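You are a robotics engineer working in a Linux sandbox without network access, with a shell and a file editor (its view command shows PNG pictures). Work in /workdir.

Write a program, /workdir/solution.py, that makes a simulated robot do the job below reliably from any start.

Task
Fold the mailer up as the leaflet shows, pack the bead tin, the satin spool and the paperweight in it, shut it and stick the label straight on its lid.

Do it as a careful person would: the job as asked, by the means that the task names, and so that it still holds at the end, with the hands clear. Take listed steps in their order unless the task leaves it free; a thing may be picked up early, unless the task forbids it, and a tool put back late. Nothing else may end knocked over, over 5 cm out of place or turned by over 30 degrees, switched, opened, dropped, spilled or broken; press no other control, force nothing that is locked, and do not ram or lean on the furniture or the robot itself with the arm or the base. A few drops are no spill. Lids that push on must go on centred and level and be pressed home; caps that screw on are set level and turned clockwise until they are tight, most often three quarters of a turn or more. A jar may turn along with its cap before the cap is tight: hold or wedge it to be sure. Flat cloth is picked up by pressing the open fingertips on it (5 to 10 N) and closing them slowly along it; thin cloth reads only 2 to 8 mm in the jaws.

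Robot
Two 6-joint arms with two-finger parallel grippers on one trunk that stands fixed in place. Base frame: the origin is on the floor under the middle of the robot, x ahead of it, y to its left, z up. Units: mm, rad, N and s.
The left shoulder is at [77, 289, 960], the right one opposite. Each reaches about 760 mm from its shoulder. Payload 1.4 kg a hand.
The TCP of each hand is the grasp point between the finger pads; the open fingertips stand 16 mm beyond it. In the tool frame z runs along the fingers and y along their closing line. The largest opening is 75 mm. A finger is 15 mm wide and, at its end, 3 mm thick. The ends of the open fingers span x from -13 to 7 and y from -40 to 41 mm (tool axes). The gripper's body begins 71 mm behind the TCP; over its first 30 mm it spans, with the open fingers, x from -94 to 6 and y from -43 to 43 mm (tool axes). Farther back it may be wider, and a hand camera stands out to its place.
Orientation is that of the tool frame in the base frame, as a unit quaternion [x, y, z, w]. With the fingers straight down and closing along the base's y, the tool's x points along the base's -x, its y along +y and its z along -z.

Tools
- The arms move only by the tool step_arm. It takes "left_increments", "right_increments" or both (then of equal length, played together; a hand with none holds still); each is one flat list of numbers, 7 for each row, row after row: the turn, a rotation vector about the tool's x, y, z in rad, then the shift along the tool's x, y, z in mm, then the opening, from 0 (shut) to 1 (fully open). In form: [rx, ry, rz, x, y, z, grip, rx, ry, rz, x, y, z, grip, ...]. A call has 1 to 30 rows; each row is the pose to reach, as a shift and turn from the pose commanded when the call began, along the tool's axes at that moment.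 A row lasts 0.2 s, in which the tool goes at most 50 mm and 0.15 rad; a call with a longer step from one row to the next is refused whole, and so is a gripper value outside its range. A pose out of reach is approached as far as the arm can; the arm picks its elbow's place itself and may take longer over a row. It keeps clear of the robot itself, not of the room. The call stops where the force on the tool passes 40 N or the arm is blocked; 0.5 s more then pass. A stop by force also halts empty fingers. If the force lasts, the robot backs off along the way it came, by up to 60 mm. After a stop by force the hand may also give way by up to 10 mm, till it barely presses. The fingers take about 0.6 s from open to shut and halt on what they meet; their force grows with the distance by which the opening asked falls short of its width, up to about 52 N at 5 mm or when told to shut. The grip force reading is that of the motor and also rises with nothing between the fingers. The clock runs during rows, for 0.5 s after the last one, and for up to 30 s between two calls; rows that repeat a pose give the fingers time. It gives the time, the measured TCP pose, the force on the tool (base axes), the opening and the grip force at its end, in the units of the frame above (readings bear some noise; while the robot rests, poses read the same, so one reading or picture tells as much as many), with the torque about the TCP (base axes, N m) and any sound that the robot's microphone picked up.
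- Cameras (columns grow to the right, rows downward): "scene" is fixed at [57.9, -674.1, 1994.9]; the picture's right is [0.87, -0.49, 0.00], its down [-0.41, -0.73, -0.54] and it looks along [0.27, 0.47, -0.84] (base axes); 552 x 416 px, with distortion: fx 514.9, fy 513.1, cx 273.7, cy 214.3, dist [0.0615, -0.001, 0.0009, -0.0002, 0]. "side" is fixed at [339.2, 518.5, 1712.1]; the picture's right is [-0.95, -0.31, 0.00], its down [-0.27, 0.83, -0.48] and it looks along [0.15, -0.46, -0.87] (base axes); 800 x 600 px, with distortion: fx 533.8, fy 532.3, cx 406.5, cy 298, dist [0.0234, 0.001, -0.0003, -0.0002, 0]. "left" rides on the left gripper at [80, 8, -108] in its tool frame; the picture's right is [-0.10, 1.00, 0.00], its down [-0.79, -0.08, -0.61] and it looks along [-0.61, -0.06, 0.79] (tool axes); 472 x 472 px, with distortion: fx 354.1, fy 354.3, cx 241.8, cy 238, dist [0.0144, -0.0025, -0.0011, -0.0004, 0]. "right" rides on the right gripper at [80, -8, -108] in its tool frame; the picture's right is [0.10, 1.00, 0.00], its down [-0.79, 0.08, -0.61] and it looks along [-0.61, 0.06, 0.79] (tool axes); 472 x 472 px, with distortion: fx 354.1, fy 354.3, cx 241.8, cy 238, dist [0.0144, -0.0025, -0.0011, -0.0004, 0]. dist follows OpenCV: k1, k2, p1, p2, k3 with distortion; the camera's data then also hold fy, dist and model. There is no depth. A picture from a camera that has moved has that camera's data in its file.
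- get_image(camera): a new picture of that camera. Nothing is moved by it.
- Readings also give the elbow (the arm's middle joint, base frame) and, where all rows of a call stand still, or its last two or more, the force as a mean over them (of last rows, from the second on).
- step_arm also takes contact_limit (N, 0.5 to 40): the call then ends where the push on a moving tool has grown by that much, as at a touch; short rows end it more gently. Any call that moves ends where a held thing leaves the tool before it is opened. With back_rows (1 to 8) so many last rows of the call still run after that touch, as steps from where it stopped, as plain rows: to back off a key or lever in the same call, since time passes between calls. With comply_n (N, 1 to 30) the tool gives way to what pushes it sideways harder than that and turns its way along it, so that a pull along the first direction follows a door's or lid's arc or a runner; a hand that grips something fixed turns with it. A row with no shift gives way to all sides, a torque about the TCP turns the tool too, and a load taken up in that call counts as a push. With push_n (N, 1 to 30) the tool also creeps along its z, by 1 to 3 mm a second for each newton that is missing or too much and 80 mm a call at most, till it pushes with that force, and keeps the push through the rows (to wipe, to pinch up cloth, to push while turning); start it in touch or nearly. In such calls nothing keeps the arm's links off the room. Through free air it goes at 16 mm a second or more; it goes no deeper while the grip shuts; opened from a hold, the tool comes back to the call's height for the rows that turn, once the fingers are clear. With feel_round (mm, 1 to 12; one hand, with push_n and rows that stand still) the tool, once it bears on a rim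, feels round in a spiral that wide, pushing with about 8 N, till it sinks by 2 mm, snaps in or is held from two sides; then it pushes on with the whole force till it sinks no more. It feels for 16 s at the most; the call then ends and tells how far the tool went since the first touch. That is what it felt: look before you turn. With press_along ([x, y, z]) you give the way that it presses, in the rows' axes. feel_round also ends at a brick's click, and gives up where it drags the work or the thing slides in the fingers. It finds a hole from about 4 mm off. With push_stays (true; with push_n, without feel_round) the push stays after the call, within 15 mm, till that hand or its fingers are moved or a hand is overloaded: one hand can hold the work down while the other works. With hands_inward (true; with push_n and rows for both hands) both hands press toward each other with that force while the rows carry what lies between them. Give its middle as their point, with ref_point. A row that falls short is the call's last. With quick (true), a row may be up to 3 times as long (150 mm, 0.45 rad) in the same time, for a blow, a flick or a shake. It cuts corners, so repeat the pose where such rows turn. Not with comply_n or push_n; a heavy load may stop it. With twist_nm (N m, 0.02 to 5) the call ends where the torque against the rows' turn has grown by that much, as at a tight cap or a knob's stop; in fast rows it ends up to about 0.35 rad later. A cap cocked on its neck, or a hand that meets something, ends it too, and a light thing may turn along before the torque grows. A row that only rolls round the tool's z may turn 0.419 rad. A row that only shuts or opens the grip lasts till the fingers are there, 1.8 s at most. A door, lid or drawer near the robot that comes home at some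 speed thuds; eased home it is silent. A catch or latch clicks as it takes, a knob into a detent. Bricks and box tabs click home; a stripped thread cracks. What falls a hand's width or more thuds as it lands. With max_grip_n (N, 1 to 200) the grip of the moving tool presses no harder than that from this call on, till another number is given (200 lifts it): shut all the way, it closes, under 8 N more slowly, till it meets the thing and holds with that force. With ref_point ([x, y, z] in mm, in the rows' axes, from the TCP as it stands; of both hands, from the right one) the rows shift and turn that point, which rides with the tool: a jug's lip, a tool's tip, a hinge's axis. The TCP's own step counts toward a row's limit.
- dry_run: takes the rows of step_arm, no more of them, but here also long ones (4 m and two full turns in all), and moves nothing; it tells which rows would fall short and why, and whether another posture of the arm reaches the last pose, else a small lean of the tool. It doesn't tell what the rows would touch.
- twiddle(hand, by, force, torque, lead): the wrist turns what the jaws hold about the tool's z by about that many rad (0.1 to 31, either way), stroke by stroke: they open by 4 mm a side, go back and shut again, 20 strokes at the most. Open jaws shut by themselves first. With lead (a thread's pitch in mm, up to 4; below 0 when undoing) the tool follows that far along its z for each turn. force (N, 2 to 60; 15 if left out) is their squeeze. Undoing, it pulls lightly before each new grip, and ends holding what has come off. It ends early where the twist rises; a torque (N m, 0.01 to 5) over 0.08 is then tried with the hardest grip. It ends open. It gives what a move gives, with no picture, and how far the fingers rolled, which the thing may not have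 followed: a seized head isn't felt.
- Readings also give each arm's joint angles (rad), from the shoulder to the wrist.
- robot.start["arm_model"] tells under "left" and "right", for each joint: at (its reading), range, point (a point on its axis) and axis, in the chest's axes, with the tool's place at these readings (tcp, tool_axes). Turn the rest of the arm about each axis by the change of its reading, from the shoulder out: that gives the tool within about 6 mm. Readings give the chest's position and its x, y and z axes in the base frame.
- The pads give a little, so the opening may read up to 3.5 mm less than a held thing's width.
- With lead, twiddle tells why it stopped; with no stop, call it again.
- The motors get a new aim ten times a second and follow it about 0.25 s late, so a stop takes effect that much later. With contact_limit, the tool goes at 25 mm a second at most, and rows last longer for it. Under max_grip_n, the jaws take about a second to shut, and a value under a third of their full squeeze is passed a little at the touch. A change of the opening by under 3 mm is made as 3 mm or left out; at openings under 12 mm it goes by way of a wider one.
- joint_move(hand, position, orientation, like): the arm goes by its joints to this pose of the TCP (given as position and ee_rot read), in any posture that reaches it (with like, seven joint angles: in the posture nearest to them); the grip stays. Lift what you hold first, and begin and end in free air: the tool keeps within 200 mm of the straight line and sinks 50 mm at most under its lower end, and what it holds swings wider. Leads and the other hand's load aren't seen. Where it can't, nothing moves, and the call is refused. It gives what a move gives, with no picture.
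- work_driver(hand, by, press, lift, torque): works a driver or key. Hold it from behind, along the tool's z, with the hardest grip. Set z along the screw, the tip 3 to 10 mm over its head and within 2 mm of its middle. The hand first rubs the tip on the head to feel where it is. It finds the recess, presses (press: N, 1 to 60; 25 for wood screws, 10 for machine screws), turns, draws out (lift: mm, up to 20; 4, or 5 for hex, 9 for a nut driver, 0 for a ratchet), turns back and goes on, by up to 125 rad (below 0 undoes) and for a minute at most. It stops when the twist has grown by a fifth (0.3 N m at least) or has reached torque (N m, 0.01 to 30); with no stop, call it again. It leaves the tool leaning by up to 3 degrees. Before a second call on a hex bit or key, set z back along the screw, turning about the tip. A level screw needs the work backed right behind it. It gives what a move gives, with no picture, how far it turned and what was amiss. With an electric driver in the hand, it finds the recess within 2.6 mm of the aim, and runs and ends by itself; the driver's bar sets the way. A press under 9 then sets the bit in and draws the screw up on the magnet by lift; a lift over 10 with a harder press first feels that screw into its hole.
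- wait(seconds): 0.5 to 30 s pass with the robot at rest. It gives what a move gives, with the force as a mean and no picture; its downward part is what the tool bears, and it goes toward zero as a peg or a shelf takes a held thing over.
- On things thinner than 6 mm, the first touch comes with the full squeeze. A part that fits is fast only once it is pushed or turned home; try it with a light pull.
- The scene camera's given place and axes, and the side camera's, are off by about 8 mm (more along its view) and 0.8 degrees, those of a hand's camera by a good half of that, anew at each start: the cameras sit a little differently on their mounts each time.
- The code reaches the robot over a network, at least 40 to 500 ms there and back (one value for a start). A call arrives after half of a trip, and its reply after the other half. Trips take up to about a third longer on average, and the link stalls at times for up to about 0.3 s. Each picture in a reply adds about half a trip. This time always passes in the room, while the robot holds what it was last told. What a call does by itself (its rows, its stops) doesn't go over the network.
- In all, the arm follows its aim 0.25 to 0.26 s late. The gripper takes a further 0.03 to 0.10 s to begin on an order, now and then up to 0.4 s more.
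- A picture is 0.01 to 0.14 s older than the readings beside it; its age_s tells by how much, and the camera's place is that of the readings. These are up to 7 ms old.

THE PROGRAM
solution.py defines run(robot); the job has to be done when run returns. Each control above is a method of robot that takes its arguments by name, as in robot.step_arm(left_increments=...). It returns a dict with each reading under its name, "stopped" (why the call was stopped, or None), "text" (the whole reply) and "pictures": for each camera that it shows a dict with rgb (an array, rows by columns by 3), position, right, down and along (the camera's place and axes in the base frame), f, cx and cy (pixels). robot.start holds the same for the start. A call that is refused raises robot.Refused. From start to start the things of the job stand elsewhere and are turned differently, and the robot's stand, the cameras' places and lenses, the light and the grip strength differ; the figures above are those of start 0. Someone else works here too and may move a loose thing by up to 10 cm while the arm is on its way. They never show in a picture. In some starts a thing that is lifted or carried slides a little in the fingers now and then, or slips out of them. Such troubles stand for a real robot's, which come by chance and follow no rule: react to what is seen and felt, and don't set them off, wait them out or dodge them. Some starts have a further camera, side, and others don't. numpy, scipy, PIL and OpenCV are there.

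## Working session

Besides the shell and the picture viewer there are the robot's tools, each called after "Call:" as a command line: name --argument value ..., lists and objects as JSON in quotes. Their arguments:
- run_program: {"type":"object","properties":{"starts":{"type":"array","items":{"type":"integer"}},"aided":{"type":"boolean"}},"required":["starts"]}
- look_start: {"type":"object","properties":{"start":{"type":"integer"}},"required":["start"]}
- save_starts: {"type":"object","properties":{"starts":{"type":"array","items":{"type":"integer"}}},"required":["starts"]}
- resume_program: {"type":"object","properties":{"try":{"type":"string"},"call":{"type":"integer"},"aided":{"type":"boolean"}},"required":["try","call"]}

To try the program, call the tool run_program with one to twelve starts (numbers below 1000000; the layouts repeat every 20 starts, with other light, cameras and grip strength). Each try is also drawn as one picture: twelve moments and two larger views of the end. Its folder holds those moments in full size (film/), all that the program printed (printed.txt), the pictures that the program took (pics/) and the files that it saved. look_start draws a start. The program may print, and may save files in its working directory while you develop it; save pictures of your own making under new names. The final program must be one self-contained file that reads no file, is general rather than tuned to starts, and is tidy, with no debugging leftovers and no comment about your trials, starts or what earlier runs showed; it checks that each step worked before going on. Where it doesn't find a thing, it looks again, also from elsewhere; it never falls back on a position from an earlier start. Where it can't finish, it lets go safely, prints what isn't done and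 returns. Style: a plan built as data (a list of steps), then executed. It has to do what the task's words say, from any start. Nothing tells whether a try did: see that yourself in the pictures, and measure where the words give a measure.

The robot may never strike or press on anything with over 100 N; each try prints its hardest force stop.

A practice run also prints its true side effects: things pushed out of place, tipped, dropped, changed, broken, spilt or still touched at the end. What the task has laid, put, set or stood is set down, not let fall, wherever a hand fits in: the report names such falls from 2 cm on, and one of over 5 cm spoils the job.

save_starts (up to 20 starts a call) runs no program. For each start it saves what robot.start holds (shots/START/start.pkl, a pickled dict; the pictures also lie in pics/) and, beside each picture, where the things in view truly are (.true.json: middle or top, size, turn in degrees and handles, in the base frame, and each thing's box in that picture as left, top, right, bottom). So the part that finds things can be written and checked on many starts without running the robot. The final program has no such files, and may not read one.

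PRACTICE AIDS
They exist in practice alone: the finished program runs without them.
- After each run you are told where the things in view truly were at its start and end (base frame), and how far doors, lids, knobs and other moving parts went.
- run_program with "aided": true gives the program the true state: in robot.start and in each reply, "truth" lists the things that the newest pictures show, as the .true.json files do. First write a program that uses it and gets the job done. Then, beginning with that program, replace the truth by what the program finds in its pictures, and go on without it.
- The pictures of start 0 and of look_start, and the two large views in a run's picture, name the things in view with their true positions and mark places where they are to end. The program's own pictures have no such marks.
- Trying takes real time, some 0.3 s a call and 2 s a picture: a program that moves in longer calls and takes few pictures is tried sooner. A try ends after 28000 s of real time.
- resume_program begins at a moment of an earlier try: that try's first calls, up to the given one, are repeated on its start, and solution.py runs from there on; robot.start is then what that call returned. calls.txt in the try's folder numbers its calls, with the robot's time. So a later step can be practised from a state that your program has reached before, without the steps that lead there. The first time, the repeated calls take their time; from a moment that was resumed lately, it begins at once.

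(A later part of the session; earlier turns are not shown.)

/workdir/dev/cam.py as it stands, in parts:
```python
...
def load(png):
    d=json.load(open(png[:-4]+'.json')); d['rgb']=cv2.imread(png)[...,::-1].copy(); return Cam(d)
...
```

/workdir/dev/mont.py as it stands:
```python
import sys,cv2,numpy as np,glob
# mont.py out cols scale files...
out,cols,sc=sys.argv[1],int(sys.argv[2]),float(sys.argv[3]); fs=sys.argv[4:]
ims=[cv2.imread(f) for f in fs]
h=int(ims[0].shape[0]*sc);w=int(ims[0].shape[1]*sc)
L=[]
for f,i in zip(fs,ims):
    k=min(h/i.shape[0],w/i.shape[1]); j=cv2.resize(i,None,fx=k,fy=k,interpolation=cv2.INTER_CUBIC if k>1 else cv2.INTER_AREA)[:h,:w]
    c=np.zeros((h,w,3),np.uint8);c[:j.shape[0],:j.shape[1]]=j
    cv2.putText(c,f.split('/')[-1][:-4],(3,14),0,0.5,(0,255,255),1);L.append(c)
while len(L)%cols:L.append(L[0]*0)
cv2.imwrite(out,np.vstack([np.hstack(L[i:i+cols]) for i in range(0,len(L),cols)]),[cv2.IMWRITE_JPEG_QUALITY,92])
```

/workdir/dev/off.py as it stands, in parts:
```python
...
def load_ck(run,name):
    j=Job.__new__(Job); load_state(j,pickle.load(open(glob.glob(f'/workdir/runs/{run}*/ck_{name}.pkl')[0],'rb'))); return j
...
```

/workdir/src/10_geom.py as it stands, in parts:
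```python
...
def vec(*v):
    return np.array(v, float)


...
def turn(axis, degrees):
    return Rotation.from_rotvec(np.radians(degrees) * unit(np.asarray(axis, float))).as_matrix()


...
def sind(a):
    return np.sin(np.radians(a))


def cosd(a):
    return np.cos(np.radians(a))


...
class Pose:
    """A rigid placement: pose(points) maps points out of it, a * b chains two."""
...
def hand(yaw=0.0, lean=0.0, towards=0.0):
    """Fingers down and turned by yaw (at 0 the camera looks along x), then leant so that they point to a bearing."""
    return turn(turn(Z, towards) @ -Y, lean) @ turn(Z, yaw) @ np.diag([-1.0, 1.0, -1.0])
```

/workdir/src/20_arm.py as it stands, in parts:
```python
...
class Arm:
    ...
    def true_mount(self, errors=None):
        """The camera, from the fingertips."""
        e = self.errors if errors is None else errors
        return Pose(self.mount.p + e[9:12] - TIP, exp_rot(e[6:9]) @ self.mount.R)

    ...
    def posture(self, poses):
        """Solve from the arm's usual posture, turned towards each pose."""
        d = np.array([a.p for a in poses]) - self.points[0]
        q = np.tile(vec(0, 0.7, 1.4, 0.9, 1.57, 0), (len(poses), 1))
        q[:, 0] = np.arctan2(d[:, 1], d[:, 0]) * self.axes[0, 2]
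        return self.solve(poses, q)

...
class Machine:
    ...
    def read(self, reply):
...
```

```bash
cd /workdir && cat src/70_pack.py src/75_lid.py src/78_label.py dev/help.py dev/mock.py dev/off.py
```

```text
    # ------------------------------------------------------------ packing

    def pack(self, name, y, layer):
        """Take a thing from the board and set it down in the mailer."""
        item, arm, tilt = self.items[name], self.right, turn(Y, -18)
        place = Key(self.box * Pose((-2, y, CARD + 18 * layer + 6), hand(90) @ tilt), 0)
        picks = [(arm, Key(Pose(item.p - 12 * Z, hand(yaw) @ tilt), OPENING), abs(yaw - 90 - self.box.yaw) / 60)
                 for yaw in wrap(item.yaw + np.arange(0, 360, 90 if name == "paperweight" else 15))]
        LOG('  place', self.rate(arm, [Key(place.pose.shifted(u * Z), 56) for u in (0, 30, 60)], ["floor"]))
        pick = self.reach(arm, self.best_key(picks, ["board"])[1]); show(self, 'at', arm)
        self.move(arm, 0.0, *[pick.pose] * 7, max_grip_n=20); show(self, 'grip', arm); width = arm.opening
        arm.load = 28.0
        self.move(arm, pick.pose.shifted(70 * Z), step=12); show(self, 'up', arm)
        over = place.pose.shifted(self.box.R @ vec(-10, 0, 82 - 18 * layer))
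        self.travel(arm, over)
        near = place.pose.shifted(12 * Z)
        self.move(arm, place.pose.shifted((64 - 18 * layer) * Z), near, near, step=8); show(self, 'over', arm)
        down = place.pose.shifted(near.p - arm.pose.p)
        self.move(arm, down, down.shifted(-3 * Z), down.shifted(-3 * Z), step=3); show(self, 'down', arm)
        arm.load = 0.0
        self.move(arm, width + 9, *[arm.goal] * 3, down.shifted((64 - 18 * layer) * Z), over, step=10, max_grip_n=200); show(self, 'out', arm)
        self.travel(arm, self.rest_pose(arm))

    # ------------------------------------------------------------ shutting

    def fold_tuck(self, peak, dwell=0):
        places = [(arm, "tuck", (267, arm.side * y)) for arm in self.arms for y in (0, 25)]
        self.push(places, "tuck", peak, "lid", ((24, 1), (24, -1), (0, 0)), dwell=dwell, down=3)

    def fold_wing(self, side, peak, dwell=0):
        """Push at the wing's foot, where that does not tip the lid."""
        s, wing = 1 if side == "left" else -1, side + " lid wing"
        places = [(getattr(self, side), wing, (x, s * y)) for x, y in ((150, 114), (156, 119))]
        self.push(places, wing, peak, "front wall", ((24, 1), (24, -1), (0, 0)), lambda a, load: {"lid": self.angles["lid"] + load * np.interp(a, (20, 100, 150), (6, 0, -2))}, dwell=dwell, down=6)

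    def shut_keys(self, y, yaw):
        """Take the fold between lid and tuck flap in the open jaws, swing it down so that the flap passes inside the front
        wall, and then press the lid home with the rear finger."""
        low, bent, tucked, keys = self.angles["lid"], self.angles["tuck"], 118, []
        states = [(low, a, 12, 0) for a in np.linspace(bent - 10, tucked, 6)]
        states += [(a, tucked, np.interp(a, (15, 55), (12, 30)), 0) for a in np.linspace(low, 67, 3 + int((67 - low) / 6))[1:]]
        states += [(67, 105, 20, 4), (67, 105, 12, 8), (67, 105, 4, 14), (68, 104, 0, 24), (72, 103, 0, 24), (78, 100, 0, 24), (84, 95, 0, 24), (90, 90, 0, 24), (92, 90, 0, 24)]
        for lid, tuck, lean, wider in states:
            poses = panel_poses(self.box, {**self.angles, "lid": lid, "tuck": tuck})
            R = self.box.R @ turn(Y, -lean) @ hand(yaw)
            back, on_lid, on_tuck = R[:, 1] * np.sign(R[:, 1] @ self.box.R[:, 0]), poses["lid"].R[:, 2], poses["tuck"].R[:, 2]
            if not wider:
                front = poses["tuck"]((221.5 + 37, y, 0))
                opening = max((front - poses["lid"].p) @ on_lid / -(back @ on_lid), (poses["lid"]((222.5, y, 0)) - front) @ back)
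                opening += np.interp(tuck, (95, tucked), (6, 0))
                rear, grasp = front + opening * back, (poses["lid"].inv()(front + opening * back), opening)
                bending = max(0, tuck - bent) / (peak_for(bent) - bent) * strength("tuck") / 37
                force = bending * on_tuck + np.interp(lid - low, (0, 10, 50), (0, 3, 4)) * on_lid
            else:
                rear, opening = poses["lid"](grasp[0]), min(72, grasp[1] + wider)
                force = np.interp(lid, (67, 84, 92), (3.5, 5, 10)) * on_lid
            keys.append(Key(Pose(rear - opening / 2 * back, R), opening, Press(force), {"lid": lid, "tuck": tuck}))
            keys[-1].firm = lid == 67 and not wider
        keys[-1].peak = True
        return [keys[0].backed(20)] + keys + [keys[-1].backed(5), keys[-1].backed(50)]

    def shut(self, dwell=0):
        options = [(arm, self.shut_keys(y * arm.side, yaw)) for arm in self.arms for y in (0, 15) for yaw in (-90, 90)]
        rated = [self.rate(arm, keys, ["lid", "tuck"]) for arm, keys in options]
        LOG('  stroke', rated)
        arm, keys = options[int(np.argmax([min(r[0], 16) for r in rated]))]
        self.travel(arm, keys[0].pose, keys[0].opening)
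        self.track(arm, keys[1:-2])
        if dwell:
            self.read(self.robot.wait(seconds=dwell))
        snap(self, 'pressed')
        self.follow(arm, keys[-2:], step=7); show(self, 'off')
        self.angles.update(lid=90, tuck=90)
        self.travel(arm, self.rest_pose(arm))

    # ------------------------------------------------------------ labelling

    def label_grips(self):
        """Ways to take the label by its free end, in its own frame."""
        return [Pose((-32, 0, 4), turn(Y, pitch - 90) @ hand(yaw) @ turn(Y, spin))
                for pitch in (20, 27, 34, 41) for yaw in (-90, 90) for spin in (0, -15, 15, -30, 30, -45, 45)]

    def peel(self):
        arm, label, target = self.left, self.items["label"], self.box * Pose((0, 0, WALL + CARD))
        grips = self.label_grips()
        rows, joints = self.key_rows(arm, [Key(target * grip, 0).shifted(target.R @ d) for d in ((-40, 0, 12), (0, 0, 0), (0, 0, 20), (12, 0, 50), (12, 0, 95)) for grip in grips])
        later = np.minimum(100 * joints, np.min([*self.room(arm, rows, touching=["lid"]).values()], axis=0)).reshape(5, -1).min(axis=0)
        options = [(arm, Key(label * grip, 26), -12 * grip.R[2, 2] + 8 * abs(grip.R[1, 2]) + max(0, 8 - room)) for grip, room in zip(grips, later)]
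        key = self.best_key(options, ["feeder"])[1]
        self.label_grip = label.inv() * key.pose
        LOG('  grip', self.label_grip.p, self.label_grip.R.T.ravel(), later.reshape(4, -1))
        key = self.reach(arm, key); show(self, 'at', arm); zoom(self, 'at', label.p)
        self.move(arm, 0.0, *[key.pose] * 6); show(self, 'shut', arm); zoom(self, 'shut', label.p)
        LOG('  held', label.inv()(arm.pose.p))
        self.move(arm, key.pose.shifted(label.R @ vec(8, 0, 40)), key.pose.shifted(label.R @ vec(20, 0, 85)), step=4); show(self, 'up', arm); zoom(self, 'up', label.p)

    def lay(self):
        arm, grip = self.left, self.label_grip
        slope = np.degrees(np.arccos(abs(grip.R[2, 1]))) + 7

        def at(a, up=0):
            return self.box * Pose((45 - 78 * cosd(a), 0, WALL + up + 78 * sind(a)), grip.R)

        self.travel(arm, at(slope, 40))
        self.move(arm, *[at(slope, 12)] * 2, step=5); show(self, 'over', arm); zoom(self, 'over', self.box((0, 0, 65)))
        off = at(slope, 12).p - arm.pose.p
        for a, up in ((slope, 0), (slope - 8, 0), (16, 0), (6, 0)):
            self.move(arm, *[at(a, up).shifted(off)] * 2, step=3); show(self, 'lay', arm); zoom(self, 'lay', self.box((0, 0, 65)))
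        keys = [(self.right, Key(self.box * Pose((18, 0, WALL + 6 * abs(R[2, 0])), R), 30), 5 * (1 + R[2, 2]))
                for yaw in (-90, 0, 90) for lean in (0, 15, -15, 30, -30) for R in [hand(yaw) @ turn(Y, lean)]]
        pin = self.best_key(keys, ["lid"])[1]
        self.pin(self.right, pin, 8); show(self, 'pin', self.right); zoom(self, 'pin', self.box((0, 0, 65)))
        here = arm.goal
        self.move(arm, 14, *[here] * 4); zoom(self, 'open', self.box((0, 0, 65)))
        for d in (15, 40):
            self.move(arm, here.shifted(self.box.R @ vec(-d, 0, 4 + d / 5)), step=3); show(self, 'out', arm); zoom(self, 'out', self.box((0, 0, 65)))
        self.travel(arm, self.rest_pose(arm))
        self.unpin(self.right, pin)
        self.travel(self.right, self.rest_pose(self.right)); zoom(self, 'free', self.box((0, 0, 65)))


import pickle, os, base64, zlib, traceback
np.set_printoptions(precision=1, suppress=True, linewidth=200)
RESUME = None
PARTS = 3
def LOG(*a):
    print(*a, file=open('log.txt', 'a'))
class Proxy:
    def __init__(s, r, n=0):
        s.r, s.n, s.start, s.Refused = r, n, r.start, r.Refused; s.mark = 0; s.truth = {}; s.fresh = set(); s.note(r.start); s.npic = 0
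    def note(s, r):
        if 'truth' in r:
            s.fresh = {t['name'] for t in r['truth']}
            for t in r['truth']: s.truth[t['name']] = dict(t, seen=s.n)
    def __getattr__(s, k):
        def f(*a, **kw):
            r = getattr(s.r, k)(*a, **kw); s.n += 1; s.note(r)
            if k == 'get_image': s.lastpic = r
            if 'text' in r:
                odd = [l for l in r['text'].split('\n') if l and not l.startswith(('t:', 'left_', 'right_', 'chest', 'left joints', 'right joints', 'taken'))]
                if odd or r.get('stopped'): LOG('   call', s.n, odd, r.get('stopped'))
            return r
        return f
def _plain(o):
    if isinstance(o, Pose): return ('__pose', o.p, o.R)
    if isinstance(o, Camera): return None
    if isinstance(o, Slab): return ('__slab', _plain(vars(o)))
    if isinstance(o, dict): return {k: _plain(v) for k, v in o.items() if not isinstance(k, Arm)}
    if isinstance(o, list): return [_plain(v) for v in o]
    return o
def _rich(o):
    if isinstance(o, tuple) and len(o) == 2 and isinstance(o[0], str) and o[0] == '__slab':
        b = Slab.__new__(Slab); vars(b).update(_rich(o[1])); return b
    if isinstance(o, tuple) and len(o) == 3 and isinstance(o[0], str) and o[0] == '__pose': return Pose(o[1], o[2])
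    if isinstance(o, dict): return {k: _rich(v) for k, v in o.items()}
    if isinstance(o, list): return [_rich(v) for v in o]
    return o
def state(j):
    return dict(n=j.robot.n, job=_plain({k: v for k, v in vars(j).items() if k not in ('robot', 'reply', 'left', 'right', 'arms')}), arms=[_plain(vars(a)) for a in j.arms])
def ckpt(j, name):
    pickle.dump(state(j), open(f'ck_{name}.pkl', 'wb')); LOG('== ckpt', name, 'call', j.robot.n, 't', j.reply['t'])
def load_state(j, S):
    j.arms = []
    for d in S['arms']:
        a = Arm.__new__(Arm); a.wrench = np.zeros(6); a.load = 0.0; vars(a).update(_rich(d)); j.arms.append(a)
    j.angles = dict.fromkeys(PANELS, 0.0); j.things = {}; j.down = 0
    j.left, j.right = j.arms; vars(j).update(_rich(S['job']))
def begin(robot):
    if RESUME is None:
        j = Job(Proxy(robot)); j.resumed = False; return j
    S = pickle.loads(zlib.decompress(base64.b64decode(RESUME)))
    j = Job.__new__(Job); j.robot = Proxy(robot, S['n']); load_state(j, S); j.resumed = True
    j.reply = robot.start if 't' in robot.start else {'t': 0}
    return j
SHORT = {'left': 'L', 'right': 'R', 'front': 'f', 'back': 'b', 'wall': 'w', 'ear': 'e', 'outer': 'o', 'inner': 'i', 'top': 't', 'lid': 'lid', 'wing': 'wg'}
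def hinges(j):
    T = j.robot.truth
    if 'mailer' not in T: return ''
    m = T['mailer']
    return "M%.0f,%.0f,%.0f" % tuple(m['centre']) + f" {m['yaw']+90:.0f} t{m['tilt']} " + ' '.join(''.join(SHORT.get(w, w) for w in n.split()[1:]) + f"={t['now']:.1f}" for n, t in T.items() if 'now' in t and n in j.robot.fresh and changed(n, t['now']))
_was = {}
def changed(n, v):
    if abs(v - _was.get(n, 0)) < .9: return False
    _was[n] = v; return True
def show(j, tag, *arms):
    if tag == 'off': j.robot.mark = j.robot.n
    s = ''
    for a in arms:
        B = j.box.inv(); s += f" {a.name[0]} at{B(a.pose.p)} err{B.R @ (a.pose.p - a.goal.p)} felt{B.R @ a.felt} op{a.opening}"
    LOG(f'{j.robot.n} {tag}{s} | {hinges(j)}'.replace('[ ', '[').replace('  ', ' '))
def snap(j, tag, *names):
    out = []
    for n in names or ('side',):
        c = j.picture(n); im = c.rgb
        if n in j.fixed:
            u, v = c.at(j.fixed[n]).project(j.box((30, 0, 50))); r = c.focal[0] * 260 / np.linalg.norm(j.fixed[n].p - j.box.p); k = 236 / r
            im = cv2.warpAffine(im, np.array([[k, 0, 236 - k * u], [0, k, 236 - k * v]]), (472, 472), flags=cv2.INTER_CUBIC)
        cv2.imwrite(f's{j.robot.n:03d}_{tag}_{n}.png', im[..., ::-1]); out.append(c)
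    LOG(f'{j.robot.n} snap {tag} | {hinges(j)}')
    return out
def run(robot):
    j = begin(robot)
    try:
        experiment(j)
    except Exception:
        LOG(traceback.format_exc()[-900:]); print('EXC')
def tru(j, name):
    return j.robot.truth['mailer ' + name]['now']
def sync(j):
    """box pose from the truth (the model's frame is off the true one by a fixed pose)"""
    m = j.robot.truth['mailer']; T = flat(*m['centre'][:2], m['yaw'] + 90)
    if not hasattr(j, 'off'): j.off = j.box * T.inv()
    j.box = j.off * T
    for n, t in j.robot.truth.items():
        if 'now' in t and t['seen'] >= j.robot.mark: j.angles[n[7:].replace(' flap', '').replace('lid tuck','tuck')] = t['now']
def slide_to(j, x, y, yaw):
    for _ in range(3):
        sync(j); T = j.off * flat(x, y, yaw); D = j.box.inv() * T
        if np.linalg.norm(D.p) < 12 and abs(D.yaw) < 4: break
        j.slide(T)
        if MOCK: break
    sync(j)
MOCK = False
LAYOUTS = [([473, 375, -3], [479, -275, -8]), ([316, 414, -6], [378, -198, 14]), ([380, 499, 4], [388, -188, 157]), ([433, 442, -23], [382, -226, 15]), ([407, 473, -7], [390, -173, 14]), ([422, 376, -17], [450, -258, 9]), ([467, 346, -11], [420, -302, 3]), ([371, 490, 2], [297, -200, -4]), ([314, 480, -26], [359, -187, -12]), ([464, 511, -30], [463, -103, 0]), ([373, 363, 13], [370, -294, 8]), ([374, 392, -7], [361, -253, 2]), ([413, 430, 10], [455, -244, 155]), ([498, 459, -29], [474, -177, 18]), ([408, 413, -17], [398, -209, 16]), ([474, 324, 5], [427, -343, 0]), ([389, 331, 23], [328, -302, 4]), ([381, 425, 34], [303, -222, -16]), ([432, 378, -24], [430, -289, 3]), ([338, 528, -5], [374, -119, 7])]
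def true_things(j, n):
    f, b = LAYOUTS[n % 20]; off = getattr(j, 'off', Pose())
    j.things = dict(feeder=block(off * flat(*f), 62, 62, 76), board=block(off * flat(*b), 130, 60, 28))
def pname(n): return n[7:].replace(' flap', '')
def sync(j):
    m = j.robot.truth['mailer']; T = flat(*m['centre'][:2], m['yaw'] + 90)
    if not hasattr(j, 'off'): j.off = j.box * T.inv()
    j.box = j.off * T
    seen = {pname(n): t for n, t in j.robot.truth.items() if 'now' in t and t['seen'] >= j.robot.mark}
    for n, t in seen.items(): j.angles[n] = t['now']
    def up(n): return [] if n == 'floor' else [n] + up(PANELS[n][0])
    miss = sorted({p for n in seen for p in up(n)} - set(seen))
    if miss:
        def f(v):
            P = panel_poses(T, {**j.angles, **dict(zip(miss, v))}); out = [(v - [j.angles[k] for k in miss]) * .05]
            for n, t in seen.items():
                o = np.array(PANELS[n][3]); out.append(P[n]((*(o.min(0) + o.max(0)) / 2, 1.1)) - t['centre'])
            return np.concatenate(out)
        j.angles.update(zip(miss, least_squares(f, [j.angles[k] for k in miss], loss='soft_l1').x))
    LOG('  state', ' '.join(''.join(SHORT.get(w, w) for w in n.split()) + f"={a:.0f}" + '?' * (n not in seen) for n, a in j.angles.items() if abs(a) > 3))
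def S(j,tag,ck=False,**mock):
    snap(j,tag); sync(j)
    if MOCK: j.angles.update({k.replace('_',' '):v for k,v in mock.items()})
    if ck: ckpt(j,tag)
DEEP=False
def adopt(j, n):
    j.robot.n = n
    if not MOCK: j.read(j.robot.start)
    for a in j.arms:
        if not MOCK: a.sent, a.aim, a.grip = a.tcp, a.q.copy(), a.opening / 75
        a.wrench = np.zeros(6)

def true_items(j):
    T = j.robot.truth
    if MOCK: T = {t['name']: t for t in __import__('json').load(open('/workdir/shots/14/pics/000_scene.true.json'))['things']}
    j.items = {n: j.off * flat(*T[n]['centre'][:2], T[n]['yaw'], T[n]['foot_top_z'][1]) for n in ('bead tin', 'satin spool', 'paperweight', 'label') if n in T}
def items_in_box(j):
    T = j.robot.truth
    if not MOCK: LOG('  items', [(n, j.box.inv()(j.off(T[n]['centre'])), T[n]['yaw'], T[n]['tilt']) for n in ('bead tin', 'satin spool', 'paperweight', 'label') if n in j.robot.fresh])
def zoom(j, tag, at, r=110, *names):
    for n in names or ('side',):
        c = j.picture(n); u, v = c.at(j.fixed[n]).project(at); k = 236 / (c.focal[0] * r / np.linalg.norm(j.fixed[n].p - at))
        cv2.imwrite(f's{j.robot.n:03d}_{tag}_{n}.png', cv2.warpAffine(c.rgb, np.array([[k, 0, 236 - k * u], [0, k, 236 - k * v]]), (472, 472), flags=cv2.INTER_CUBIC)[..., ::-1])
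    label_state(j, tag)
def label_state(j, tag):
    if not MOCK and 'label' in j.robot.fresh:
        t = j.robot.truth['label']; LOG('  label', tag, {k: v for k, v in t.items() if k not in ('name', 'box', 'seen')}, 'in box', j.box.inv()(j.off(t['centre'])), round(t['yaw'] + 90 + j.off.yaw - j.box.yaw, 1))
def look(j, arm, target, d, pitch, yaw):
    R = hand(yaw) @ turn(Y, pitch); M = arm.true_mount()
    j.travel(arm, Pose(np.array(target, float) - R @ (M.p + d * M.R[:, 2]), R), 75); j.settle()
# dry check of solution.py against a kinematic stand-in: python3 dev/mock.py [start]
import sys,pickle,os,shutil
os.makedirs('/tmp/mock',exist_ok=True); os.chdir('/tmp/mock')
for f in os.listdir('.'): os.remove(f)
exec(compile(open('/workdir/solution.py').read(),'solution.py','exec'))
class Mock:
    class Refused(Exception): pass
    def __init__(s,n):
        s.start=pickle.load(open(f'/workdir/shots/{n%20}/start.pkl','rb')); s.t=0
        s.arms=[Arm(s.start,k) for k in ('left','right')]
        if RESUME:
            j=Job.__new__(Job); load_state(j,pickle.loads(zlib.decompress(base64.b64decode(RESUME)))); s.arms=j.arms
        s.start.update(s.reply(),pictures=s.start['pictures'])
    def reply(s):
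        r=dict(t=s.t,stopped=None,text='',pictures={})
        for a in s.arms:
            q=np.zeros(7); q[a.joints]=a.q; p,R,_,_=a.chain(a.q)
            r.update({a.name+'_position':p,a.name+'_ee_rot':Rotation.from_matrix(R).as_quat(),a.name+'_joint angles':q,a.name+'_opening':a.grip*75,a.name+'_contact_force':[0,0,0],a.name+'_finger_force':0})
        return r
    def step_arm(s,**k):
        for a in s.arms:
            rows=k.get(a.name+'_increments')
            if rows is None: continue
            base=a.sent; rows=np.reshape(rows,(-1,7))
            for r in rows:
                T=base*Pose(r[3:6],exp_rot(r[:3]))
                def f(q):
                    p,R,_,_=a.chain(q); return np.r_[(p-T.p)/200,log_rot(R@T.R.T)]
                q0=a.qc if hasattr(a,'qc') else a.q
                a.qc=least_squares(f,q0).x; a.drift=np.clip(a.drift+(a.qc-q0)/.004,-1,1)
            a.q=a.qc-a.drift*STICTION; a.sent=T; a.grip=rows[-1,6]
        s.t+=.2*max(len(v)/7 for n,v in k.items() if n.endswith("increments"))+.5
        return s.reply()
    def wait(s,seconds): s.t+=seconds; return s.reply()
    def get_image(s,camera): return dict(text='',pictures={camera:s.start['pictures'][camera]})
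MOCK=True
Arm.pose=property(lambda a:a.goal)
Job.calibrate=lambda s,a:None
tru=lambda j,n:20
def sync(j):
    j.off=Pose()
m=Mock(int(sys.argv[1]) if len(sys.argv)>1 else 14); run(m)
L=open('log.txt').read() if os.path.exists('log.txt') else ''
print('mock t',round(m.t), L[L.find('Traceback'):][-600:] if 'Traceback' in L or 'Error' in L or 'Failed' in L else 'ok')
# offline helpers
import glob,json,pickle,sys,os
src=''.join(open(f).read() for f in sorted(glob.glob('/workdir/src/[0-8]*.py')))+open('/workdir/dev/help.py').read()
exec(compile(src,'lib','exec'))
def LOG(*a): print(*a)
def pic(path):
    d=json.load(open(path.replace('.png','.json'))); d['rgb']=cv2.imread(path)[...,::-1]; return Camera(d)
def load_ck(run,name):
    j=Job.__new__(Job); load_state(j,pickle.load(open(glob.glob(f'/workdir/runs/{run}*/ck_{name}.pkl')[0],'rb'))); return j
def nominal_q(a,cam,q0):
    T=cam.pose*a.mount.inv()
    def f(q):
        p,R,_,_=a.chain(q); return np.r_[(p-T.p)/200,log_rot(R@T.R.T)]
    return least_squares(f,q0).x
```

```bash
cd /workdir && cat dev/e5.py; echo ----; cat dev/e1.py; echo ---; cat dev/e2.py; ls runs | tail -8; ls runs/080_start14 | head -40; ls runs/080_start14/pics | head; python3 -c "
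import json
d=json.load(open('shots/3/pics/000_scene.true.json'))
for t in d['things']: print({k:v for k,v in t.items() if k not in ('box',)})
" | cut -c1-260
```

```text
PARTS=1
def experiment(j):
    j.drag(j.off*flat(385,100,-25)); S(j,'placed',True)
    j.shut(); S(j,'shut',True)
    if not MOCK and j.angles['lid']<85: return
    true_items(j); j.items['label'] = j.items['label']*Pose((0,0,-1),turn(Z,90))
    j.things['feeder']=block(j.things['feeder'].pose,59,60,74)
    j.peel(); ckpt(j,'peeled')
    j.lay(); ckpt(j,'laid')
----
def run(robot):
    b=Bot(robot); rng=np.random.default_rng(1)
    K={h:Kin(robot.start,h) for h in('left','right')}
    Q={h:K[h].at.copy() for h in K}
    m=robot.start['truth'][0]; c=np.array(m['centre'],float)
    def goto(h,p,R,g=0,q=None):
        k=K[h]
        if q is None: q,n=k.ik(np.array(p,float),R,Q[h]); assert n<1e-3 and k.margin(q).min()>0.05,(p,q)
        pts=[]
        for t in np.linspace(0,1,8)[1:]: pts.append((*k.fk(Q[h]+(q-Q[h])*t),g))
        Q[h]=q; b.move(h,*pts,speed=40,turn=.14)
    park={'left':(300,450,980),'right':(300,-450,980)}
    for h,o in(('left','right'),('right','left')):
        goto(o,park[o],DOWN); n=0
        while n<22:
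            R=rz(rng.uniform(-100,100))@ry(rng.uniform(-10,35))@rx(rng.uniform(-20,20))@DOWN
            look=R@np.array([-.35,0,.94]); tgt=c+[rng.uniform(-40,120),rng.uniform(-100,100),0]
            p=tgt-look*rng.uniform(230,330)-R@[80,0,-108]
            q,e=K[h].ik(p,R)
            if e>1e-3 or K[h].margin(q).min()<.12 or p[2]<840 or p[0]<280 or p[0]>560 or abs(p[1]-c[1])>220: continue
            if min(K[h].fk(Q[h]+(q-Q[h])*t)[0][2] for t in np.linspace(0,1,8))<835: continue
            goto(h,p,R,0 if n else 1,q); b.show(h); b.pic(h); n+=1
    goto('right',[400,-90,900],rz(90)@ry(-50)@rx(0)@DOWN,1)
    for R,g in ((DOWN,0),(rz(-90)@DOWN,1),(rz(-90)@DOWN,0),(rz(-45)@DOWN,0),(rz(90)@DOWN,0),(rz(90)@DOWN,1)):
        goto('left',[400,110,790],R,g);b.move('left',(None,),(None,),(None,)); b.show('left'); b.pic('right')
    b.dump()
---
def experiment(j):
    B=j.box; L,R=j.arms
    y=45
    def G(xi,zi,op,tilt):
        Rr=turn(Y,tilt); return B*Pose(vec(xi,y,zi)+Rr@vec(-op/2,0,0),Rr@hand(-90))
    j.play({L:L.sweep(G(-45,80,75,-2),75)}); j.move(L,G(-45,15,75,-2)); j.move(L,G(-45,6,75,-2),step=3)
    j.move(L,G(-45,-20,75,-2),step=4); show(j,'down',L)
    j.move(L,55,G(-45-3,-20,69,-2),max_grip_n=9); show(j,f'op',L)
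    for t,op in ((10,69),(20,68),(30,68),(40,67)):
        j.move(L,G(-48,-20-t/4,op,t),swing=2); show(j,f't{t}',L); LOG(np.degrees(log_rot(L.pose.R@L.goal.R.T)))
    snap(j,'b','left')
    j.move(L,75,G(-48,0,67,40),max_grip_n=200);j.move(L,G(-48,60,75,40),G(-48,70,75,0)); snap(j,'c','left'); ckpt(j,'a')
    th=tru(j,'front wall')
    def F(ang,s,n=0):
        # fingers along a panel at angle ang, tips s from the hinge, n towards the inside
        Rr=turn(Y,ang-90); return B*Pose(vec(-54,y,1.1)+Rr@vec(n,0,s),Rr@hand(-90))
    lean=72; rel=lean-th; d=16; w=d*np.tan(np.radians(rel))+3
    def K(th,lean,w,d):
        # outer pad on the edge, d from its tip
        Rr=turn(Y,lean-90); return B*Pose(vec(-54-63.4*cosd(th),y,1.1+63.4*sind(th))+Rr@vec(w/2-1.5,0,-d),Rr@hand(-90))
    j.move(L,w+6,K(th,lean,w,-15)); j.move(L,K(th,lean,w,d),step=5); show(j,'fork',L); snap(j,'d','left')
    for f in (.25,.5,.75,1):
        r=rel*(1-f); ww=d*np.tan(np.radians(r))+3
        j.move(L,ww if f<1 else 0,K(lean-r,lean,ww,d),step=2); show(j,f'f{f}',L)
    snap(j,'e','left')
    for ang in (90,112):
        j.move(L,F(ang,63.4-d),swing=4); show(j,f'a{ang}',L)
    j.move(L,30,F(112,63.4-d)); j.move(L,F(112,80)); snap(j,'f','left','side'); ckpt(j,'b')
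073_start14
074_start14
075_start14
076_start14
077_start14
078_start14
079_start14
080_start14
calls.txt
ck_laid.pkl
ck_peeled.pkl
ck_placed.pkl
ck_shut.pkl
film
film.png
log.txt
pics
printed.txt
s554_placed_side.png
s574_pressed_side.png
s577_shut_side.png
s581_at_side.png
s583_shut_side.png
s585_up_side.png
s588_over_side.png
s590_lay_side.png
s592_lay_side.png
s594_lay_side.png
s596_lay_side.png
s600_pin_side.png
s602_open_side.png
s604_out_side.png
s606_out_side.png
s610_free_side.png
solution.py
631_side.json
631_side.png
640_side.json
640_side.png
660_side.json
660_side.png
663_side.json
663_side.png
667_side.json
667_side.png
{'name': 'mailer', 'centre': [370.0, 125.0, 741.0], 'size': [176.0, 108.0, 3.0], 'yaw': -89.0, 'tilt': 0, 'foot_top_z': [740.0, 743.0]}
{'name': 'bead tin', 'centre': [383.0, -231.0, 758.0], 'size': [48.0, 48.0, 18.0], 'yaw': -75.0, 'tilt': 0, 'foot_top_z': [749.0, 767.0]}
{'name': 'mailer inside', 'top': [374.0, 125.0, 743.0], 'size': [132.0, 81.0], 'yaw': -89.0}
{'name': 'satin spool', 'centre': [295.0, -245.0, 758.0], 'size': [50.0, 50.0, 18.0], 'yaw': -75.0, 'tilt': 0, 'foot_top_z': [749.0, 767.0]}
{'name': 'paperweight', 'centre': [466.0, -203.0, 758.0], 'size': [48.0, 48.0, 18.0], 'yaw': -69.0, 'tilt': 0, 'foot_top_z': [749.0, 767.0]}
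{'name': 'label', 'centre': [397.0, 457.0, 815.0], 'size': [60.0, 90.0, 0.0], 'yaw': -113.0, 'tilt': 0, 'foot_top_z': [814.0, 816.0]}
{'name': 'mailer front wall', 'centre': [285.0, 124.0, 741.0], 'moves': 'turns', 'axis': [-0.02, 1.0, 0.0], 'pivot': [316.0, 124.0, 741.0], 'now': 0.0, 'shut_open': [90.0, 0.0]}
{'name': 'mailer left front ear', 'centre': [284.0, 233.0, 741.0], 'handles': [[288.0, 251.0, 741.0]], 'moves': 'turns', 'axis': [1.0, 0.02, 0.0], 'pivot': [283.0, 209.0, 741.0], 'now': -0.0, 'shut_open': [90.0, 0.0]}
{'name': 'mailer left outer wall', 'centre': [368.0, 245.0, 741.0], 'moves': 'turns', 'axis': [1.0, 0.02, 0.0], 'pivot': [369.0, 214.0, 741.0], 'now': -0.0, 'shut_open': [90.0, 0.0]}
{'name': 'mailer left wall top', 'centre': [368.0, 280.0, 741.0], 'moves': 'turns', 'axis': [1.0, 0.02, 0.0], 'pivot': [368.0, 277.0, 741.0], 'now': 0.0, 'shut_open': [90.0, 0.0]}
{'name': 'mailer right front ear', 'centre': [288.0, 15.0, 741.0], 'handles': [[292.0, -3.0, 741.0]], 'moves': 'turns', 'axis': [-1.0, -0.02, 0.0], 'pivot': [285.0, 39.0, 741.0], 'now': -0.0, 'shut_open': [90.0, 0.0]}
{'name': 'mailer left inner wall', 'centre': [367.0, 314.0, 741.0], 'handles': [[367.0, 338.0, 741.0]], 'moves': 'turns', 'axis': [1.0, 0.02, 0.0], 'pivot': [368.0, 283.0, 741.0], 'now': 0.0, 'shut_open': [90.0, 0.0]}
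{'name': 'mailer back wall', 'centre': [456.0, 127.0, 741.0], 'moves': 'turns', 'axis': [0.02, -1.0, 0.0], 'pivot': [424.0, 126.0, 741.0], 'now': -0.0, 'shut_open': [90.0, 0.0]}
{'name': 'mailer right outer wall', 'centre': [372.0, 5.0, 741.0], 'moves': 'turns', 'axis': [-1.0, -0.02, 0.0], 'pivot': [372.0, 37.0, 741.0], 'now': -0.0, 'shut_open': [90.0, 0.0]}
{'name': 'mailer left back ear', 'centre': [453.0, 235.0, 741.0], 'handles': [[448.0, 253.0, 741.0]], 'moves': 'turns', 'axis': [1.0, 0.02, 0.0], 'pivot': [455.0, 212.0, 741.0], 'now': 0.0, 'shut_open': [90.0, 0.0]}
{'name': 'mailer right wall top', 'centre': [373.0, -30.0, 741.0], 'moves': 'turns', 'axis': [-1.0, -0.02, 0.0], 'pivot': [373.0, -26.0, 741.0], 'now': 0.0, 'shut_open': [90.0, 0.0]}
```

View /workdir/shots/3/pics/000_scene.png

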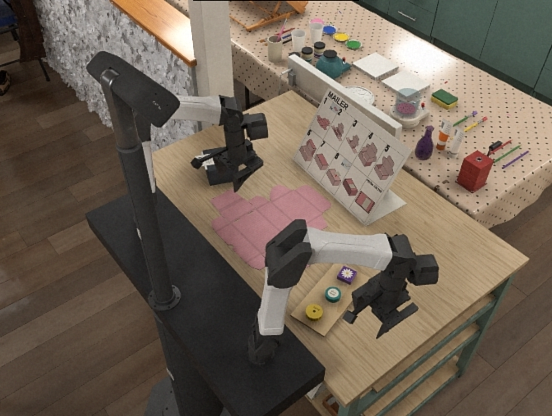

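```bash
cd /workdir && ls -la --time-style=full-iso runs/025_start*/calls.txt runs/025_start*/log.txt | cut -c30-; cat > /tmp/t1.py <<'E'
exec(open('/workdir/dev/off.py').read())
j=load_ck('025_start14','cal')
print(j.box.p,j.box.yaw, j.fixed.keys())
for y0 in (-50,100,211):
  for arm in j.arms:
    M=arm.true_mount(); C=[];P=[]
    for az,el,d,roll in product(range(95,160,10),(35,42,49,56),(480,540),(-20,0,20)):
        cam=vec(385,y0,790)+d*vec(cosd(el)*cosd(az),arm.side*cosd(el)*sind(az),sind(el))
        b=arm.side*az+180
        R=hand(b,90-el-21,b); R=turn(vec(385,y0,790)-cam,roll)@R
        C.append((az,el,d,roll));P.append(Pose(cam-R@M.p,R))
    q,room=arm.posture(P)
    ok=[(c,p.p.round(),round(r,2)) for c,p,r in zip(C,P,room) if r>.12]
    print(y0,arm.name,len(ok),len(C))
    from collections import Counter
    print('  ',sorted(Counter((c[0],c[1]) for c,_,_ in ok if c[2]==540).items()))
E
python3 /tmp/t1.py
```

```text
 1970-01-01 00:00:00.000000000 +0000 runs/025_start14/calls.txt
 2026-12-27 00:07:17.251815534 +0000 runs/025_start14/log.txt
 1970-01-01 00:00:00.000000000 +0000 runs/025_start2/calls.txt
 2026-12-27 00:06:28.283813744 +0000 runs/025_start2/log.txt
 1970-01-01 00:00:00.000000000 +0000 runs/025_start5/calls.txt
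 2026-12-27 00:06:55.719814747 +0000 runs/025_start5/log.txt
[346. 110. 740.] 1.9999999999979998 dict_keys(['scene', 'side'])
-50 left 59 168
   [((105, 35), 1), ((115, 35), 2), ((115, 42), 1), ((125, 35), 3), ((125, 42), 1), ((135, 35), 3), ((145, 35), 3), ((145, 42), 1), ((155, 35), 2), ((155, 42), 1)]
-50 right 58 168
   [((125, 42), 1), ((135, 35), 2), ((135, 42), 1), ((145, 35), 2), ((145, 42), 1), ((155, 35), 1), ((155, 42), 1)]
100 left 15 168
   []
100 right 98 168
   [((95, 35), 2), ((95, 42), 1), ((105, 35), 3), ((105, 42), 2), ((105, 49), 1), ((115, 35), 3), ((115, 42), 3), ((115, 49), 1), ((125, 35), 3), ((125, 42), 3), ((135, 35), 3), ((135, 42), 3), ((145, 35), 3), ((145, 42), 3), ((145, 49), 1), ((155, 35), 3), ((155, 42), 2)]
211 left 0 168
   []
211 right 84 168
   [((95, 35), 3), ((95, 42), 2), ((105, 35), 3), ((105, 42), 3), ((115, 35), 3), ((115, 42), 3), ((125, 35), 3), ((125, 42), 3), ((135, 35), 3), ((135, 42), 3), ((145, 35), 3), ((145, 42), 2), ((155, 35), 2), ((155, 42), 1)]
```

```bash
cd /workdir && cat > /tmp/t1.py <<'E'
exec(open('/workdir/dev/off.py').read())
j=load_ck('025_start14','cal')
from collections import defaultdict
for y0 in (-50,100,211):
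  for arm in j.arms:
    if y0!=211 and arm.side<0: continue
    M=arm.true_mount(); C=[];P=[]
    for az,el,d,roll in product(range(60,170,15),(35,42,49,56),(380,420,460,500,540),(-60,-40,-20,0,20,40,60)):
        cam=vec(385,y0,790)+d*vec(cosd(el)*cosd(az),arm.side*cosd(el)*sind(az),sind(el))
        b=arm.side*az+180
        R=hand(b,90-el-21,b); R=turn(vec(385,y0,790)-cam,roll)@R
        C.append((az,el,d,roll));P.append(Pose(cam-R@M.p,R))
    q,room=arm.posture(P)
    D=defaultdict(int)
    for c,r in zip(C,room):
        if r>.12 and abs(c[3])<=20: D[c[:2]]=max(D[c[:2]],c[2])
    print(y0,arm.name)
    for el in (35,42,49,56): print('  ',el,[D[az,el] for az in range(60,170,15)])
E
python3 /tmp/t1.py
```

```text
-50 left
   35 [0, 420, 500, 540, 540, 540, 540, 540]
   42 [0, 420, 460, 500, 540, 500, 540, 500]
   49 [0, 380, 420, 460, 460, 460, 460, 460]
   56 [0, 0, 380, 380, 380, 380, 380, 380]
100 left
   35 [0, 0, 380, 460, 460, 500, 500, 500]
   42 [0, 0, 380, 420, 460, 460, 460, 460]
   49 [0, 0, 380, 420, 460, 460, 420, 460]
   56 [0, 0, 380, 380, 420, 420, 380, 420]
211 left
   35 [0, 0, 0, 0, 420, 420, 460, 460]
   42 [0, 0, 0, 380, 420, 420, 460, 460]
   49 [0, 0, 0, 380, 420, 420, 420, 420]
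   56 [0, 0, 0, 380, 380, 380, 380, 380]
211 right
   35 [380, 540, 540, 540, 540, 540, 540, 540]
   42 [0, 500, 540, 540, 540, 540, 540, 500]
   49 [0, 420, 460, 500, 500, 500, 460, 380]
   56 [0, 0, 0, 0, 0, 0, 0, 0]
```

```bash
cd /workdir && ls runs/025_start14/pics | head -30 | tr '\n' ' '; python3 dev/mont.py v/m.jpg 3 0.8 $(ls runs/025_start14/pics/*left.png | head -2) $(ls runs/0[67]*/s*_left.png runs/0[67]*/s*_right.png | tail -1)
```

```text
000_left.json 000_left.png 000_right.json 000_right.png 000_scene.json 000_scene.png 000_side.json 000_side.png 002_scene.json 002_scene.png 003_side.json 003_side.png 007_left.json 007_left.png 011_left.json 011_left.png 016_left.json 016_left.png 021_left.json 021_left.png 025_left.json 025_left.png 029_left.json 029_left.png 032_left.json 032_left.png 036_left.json 036_left.png 040_left.json 040_left.png 
```

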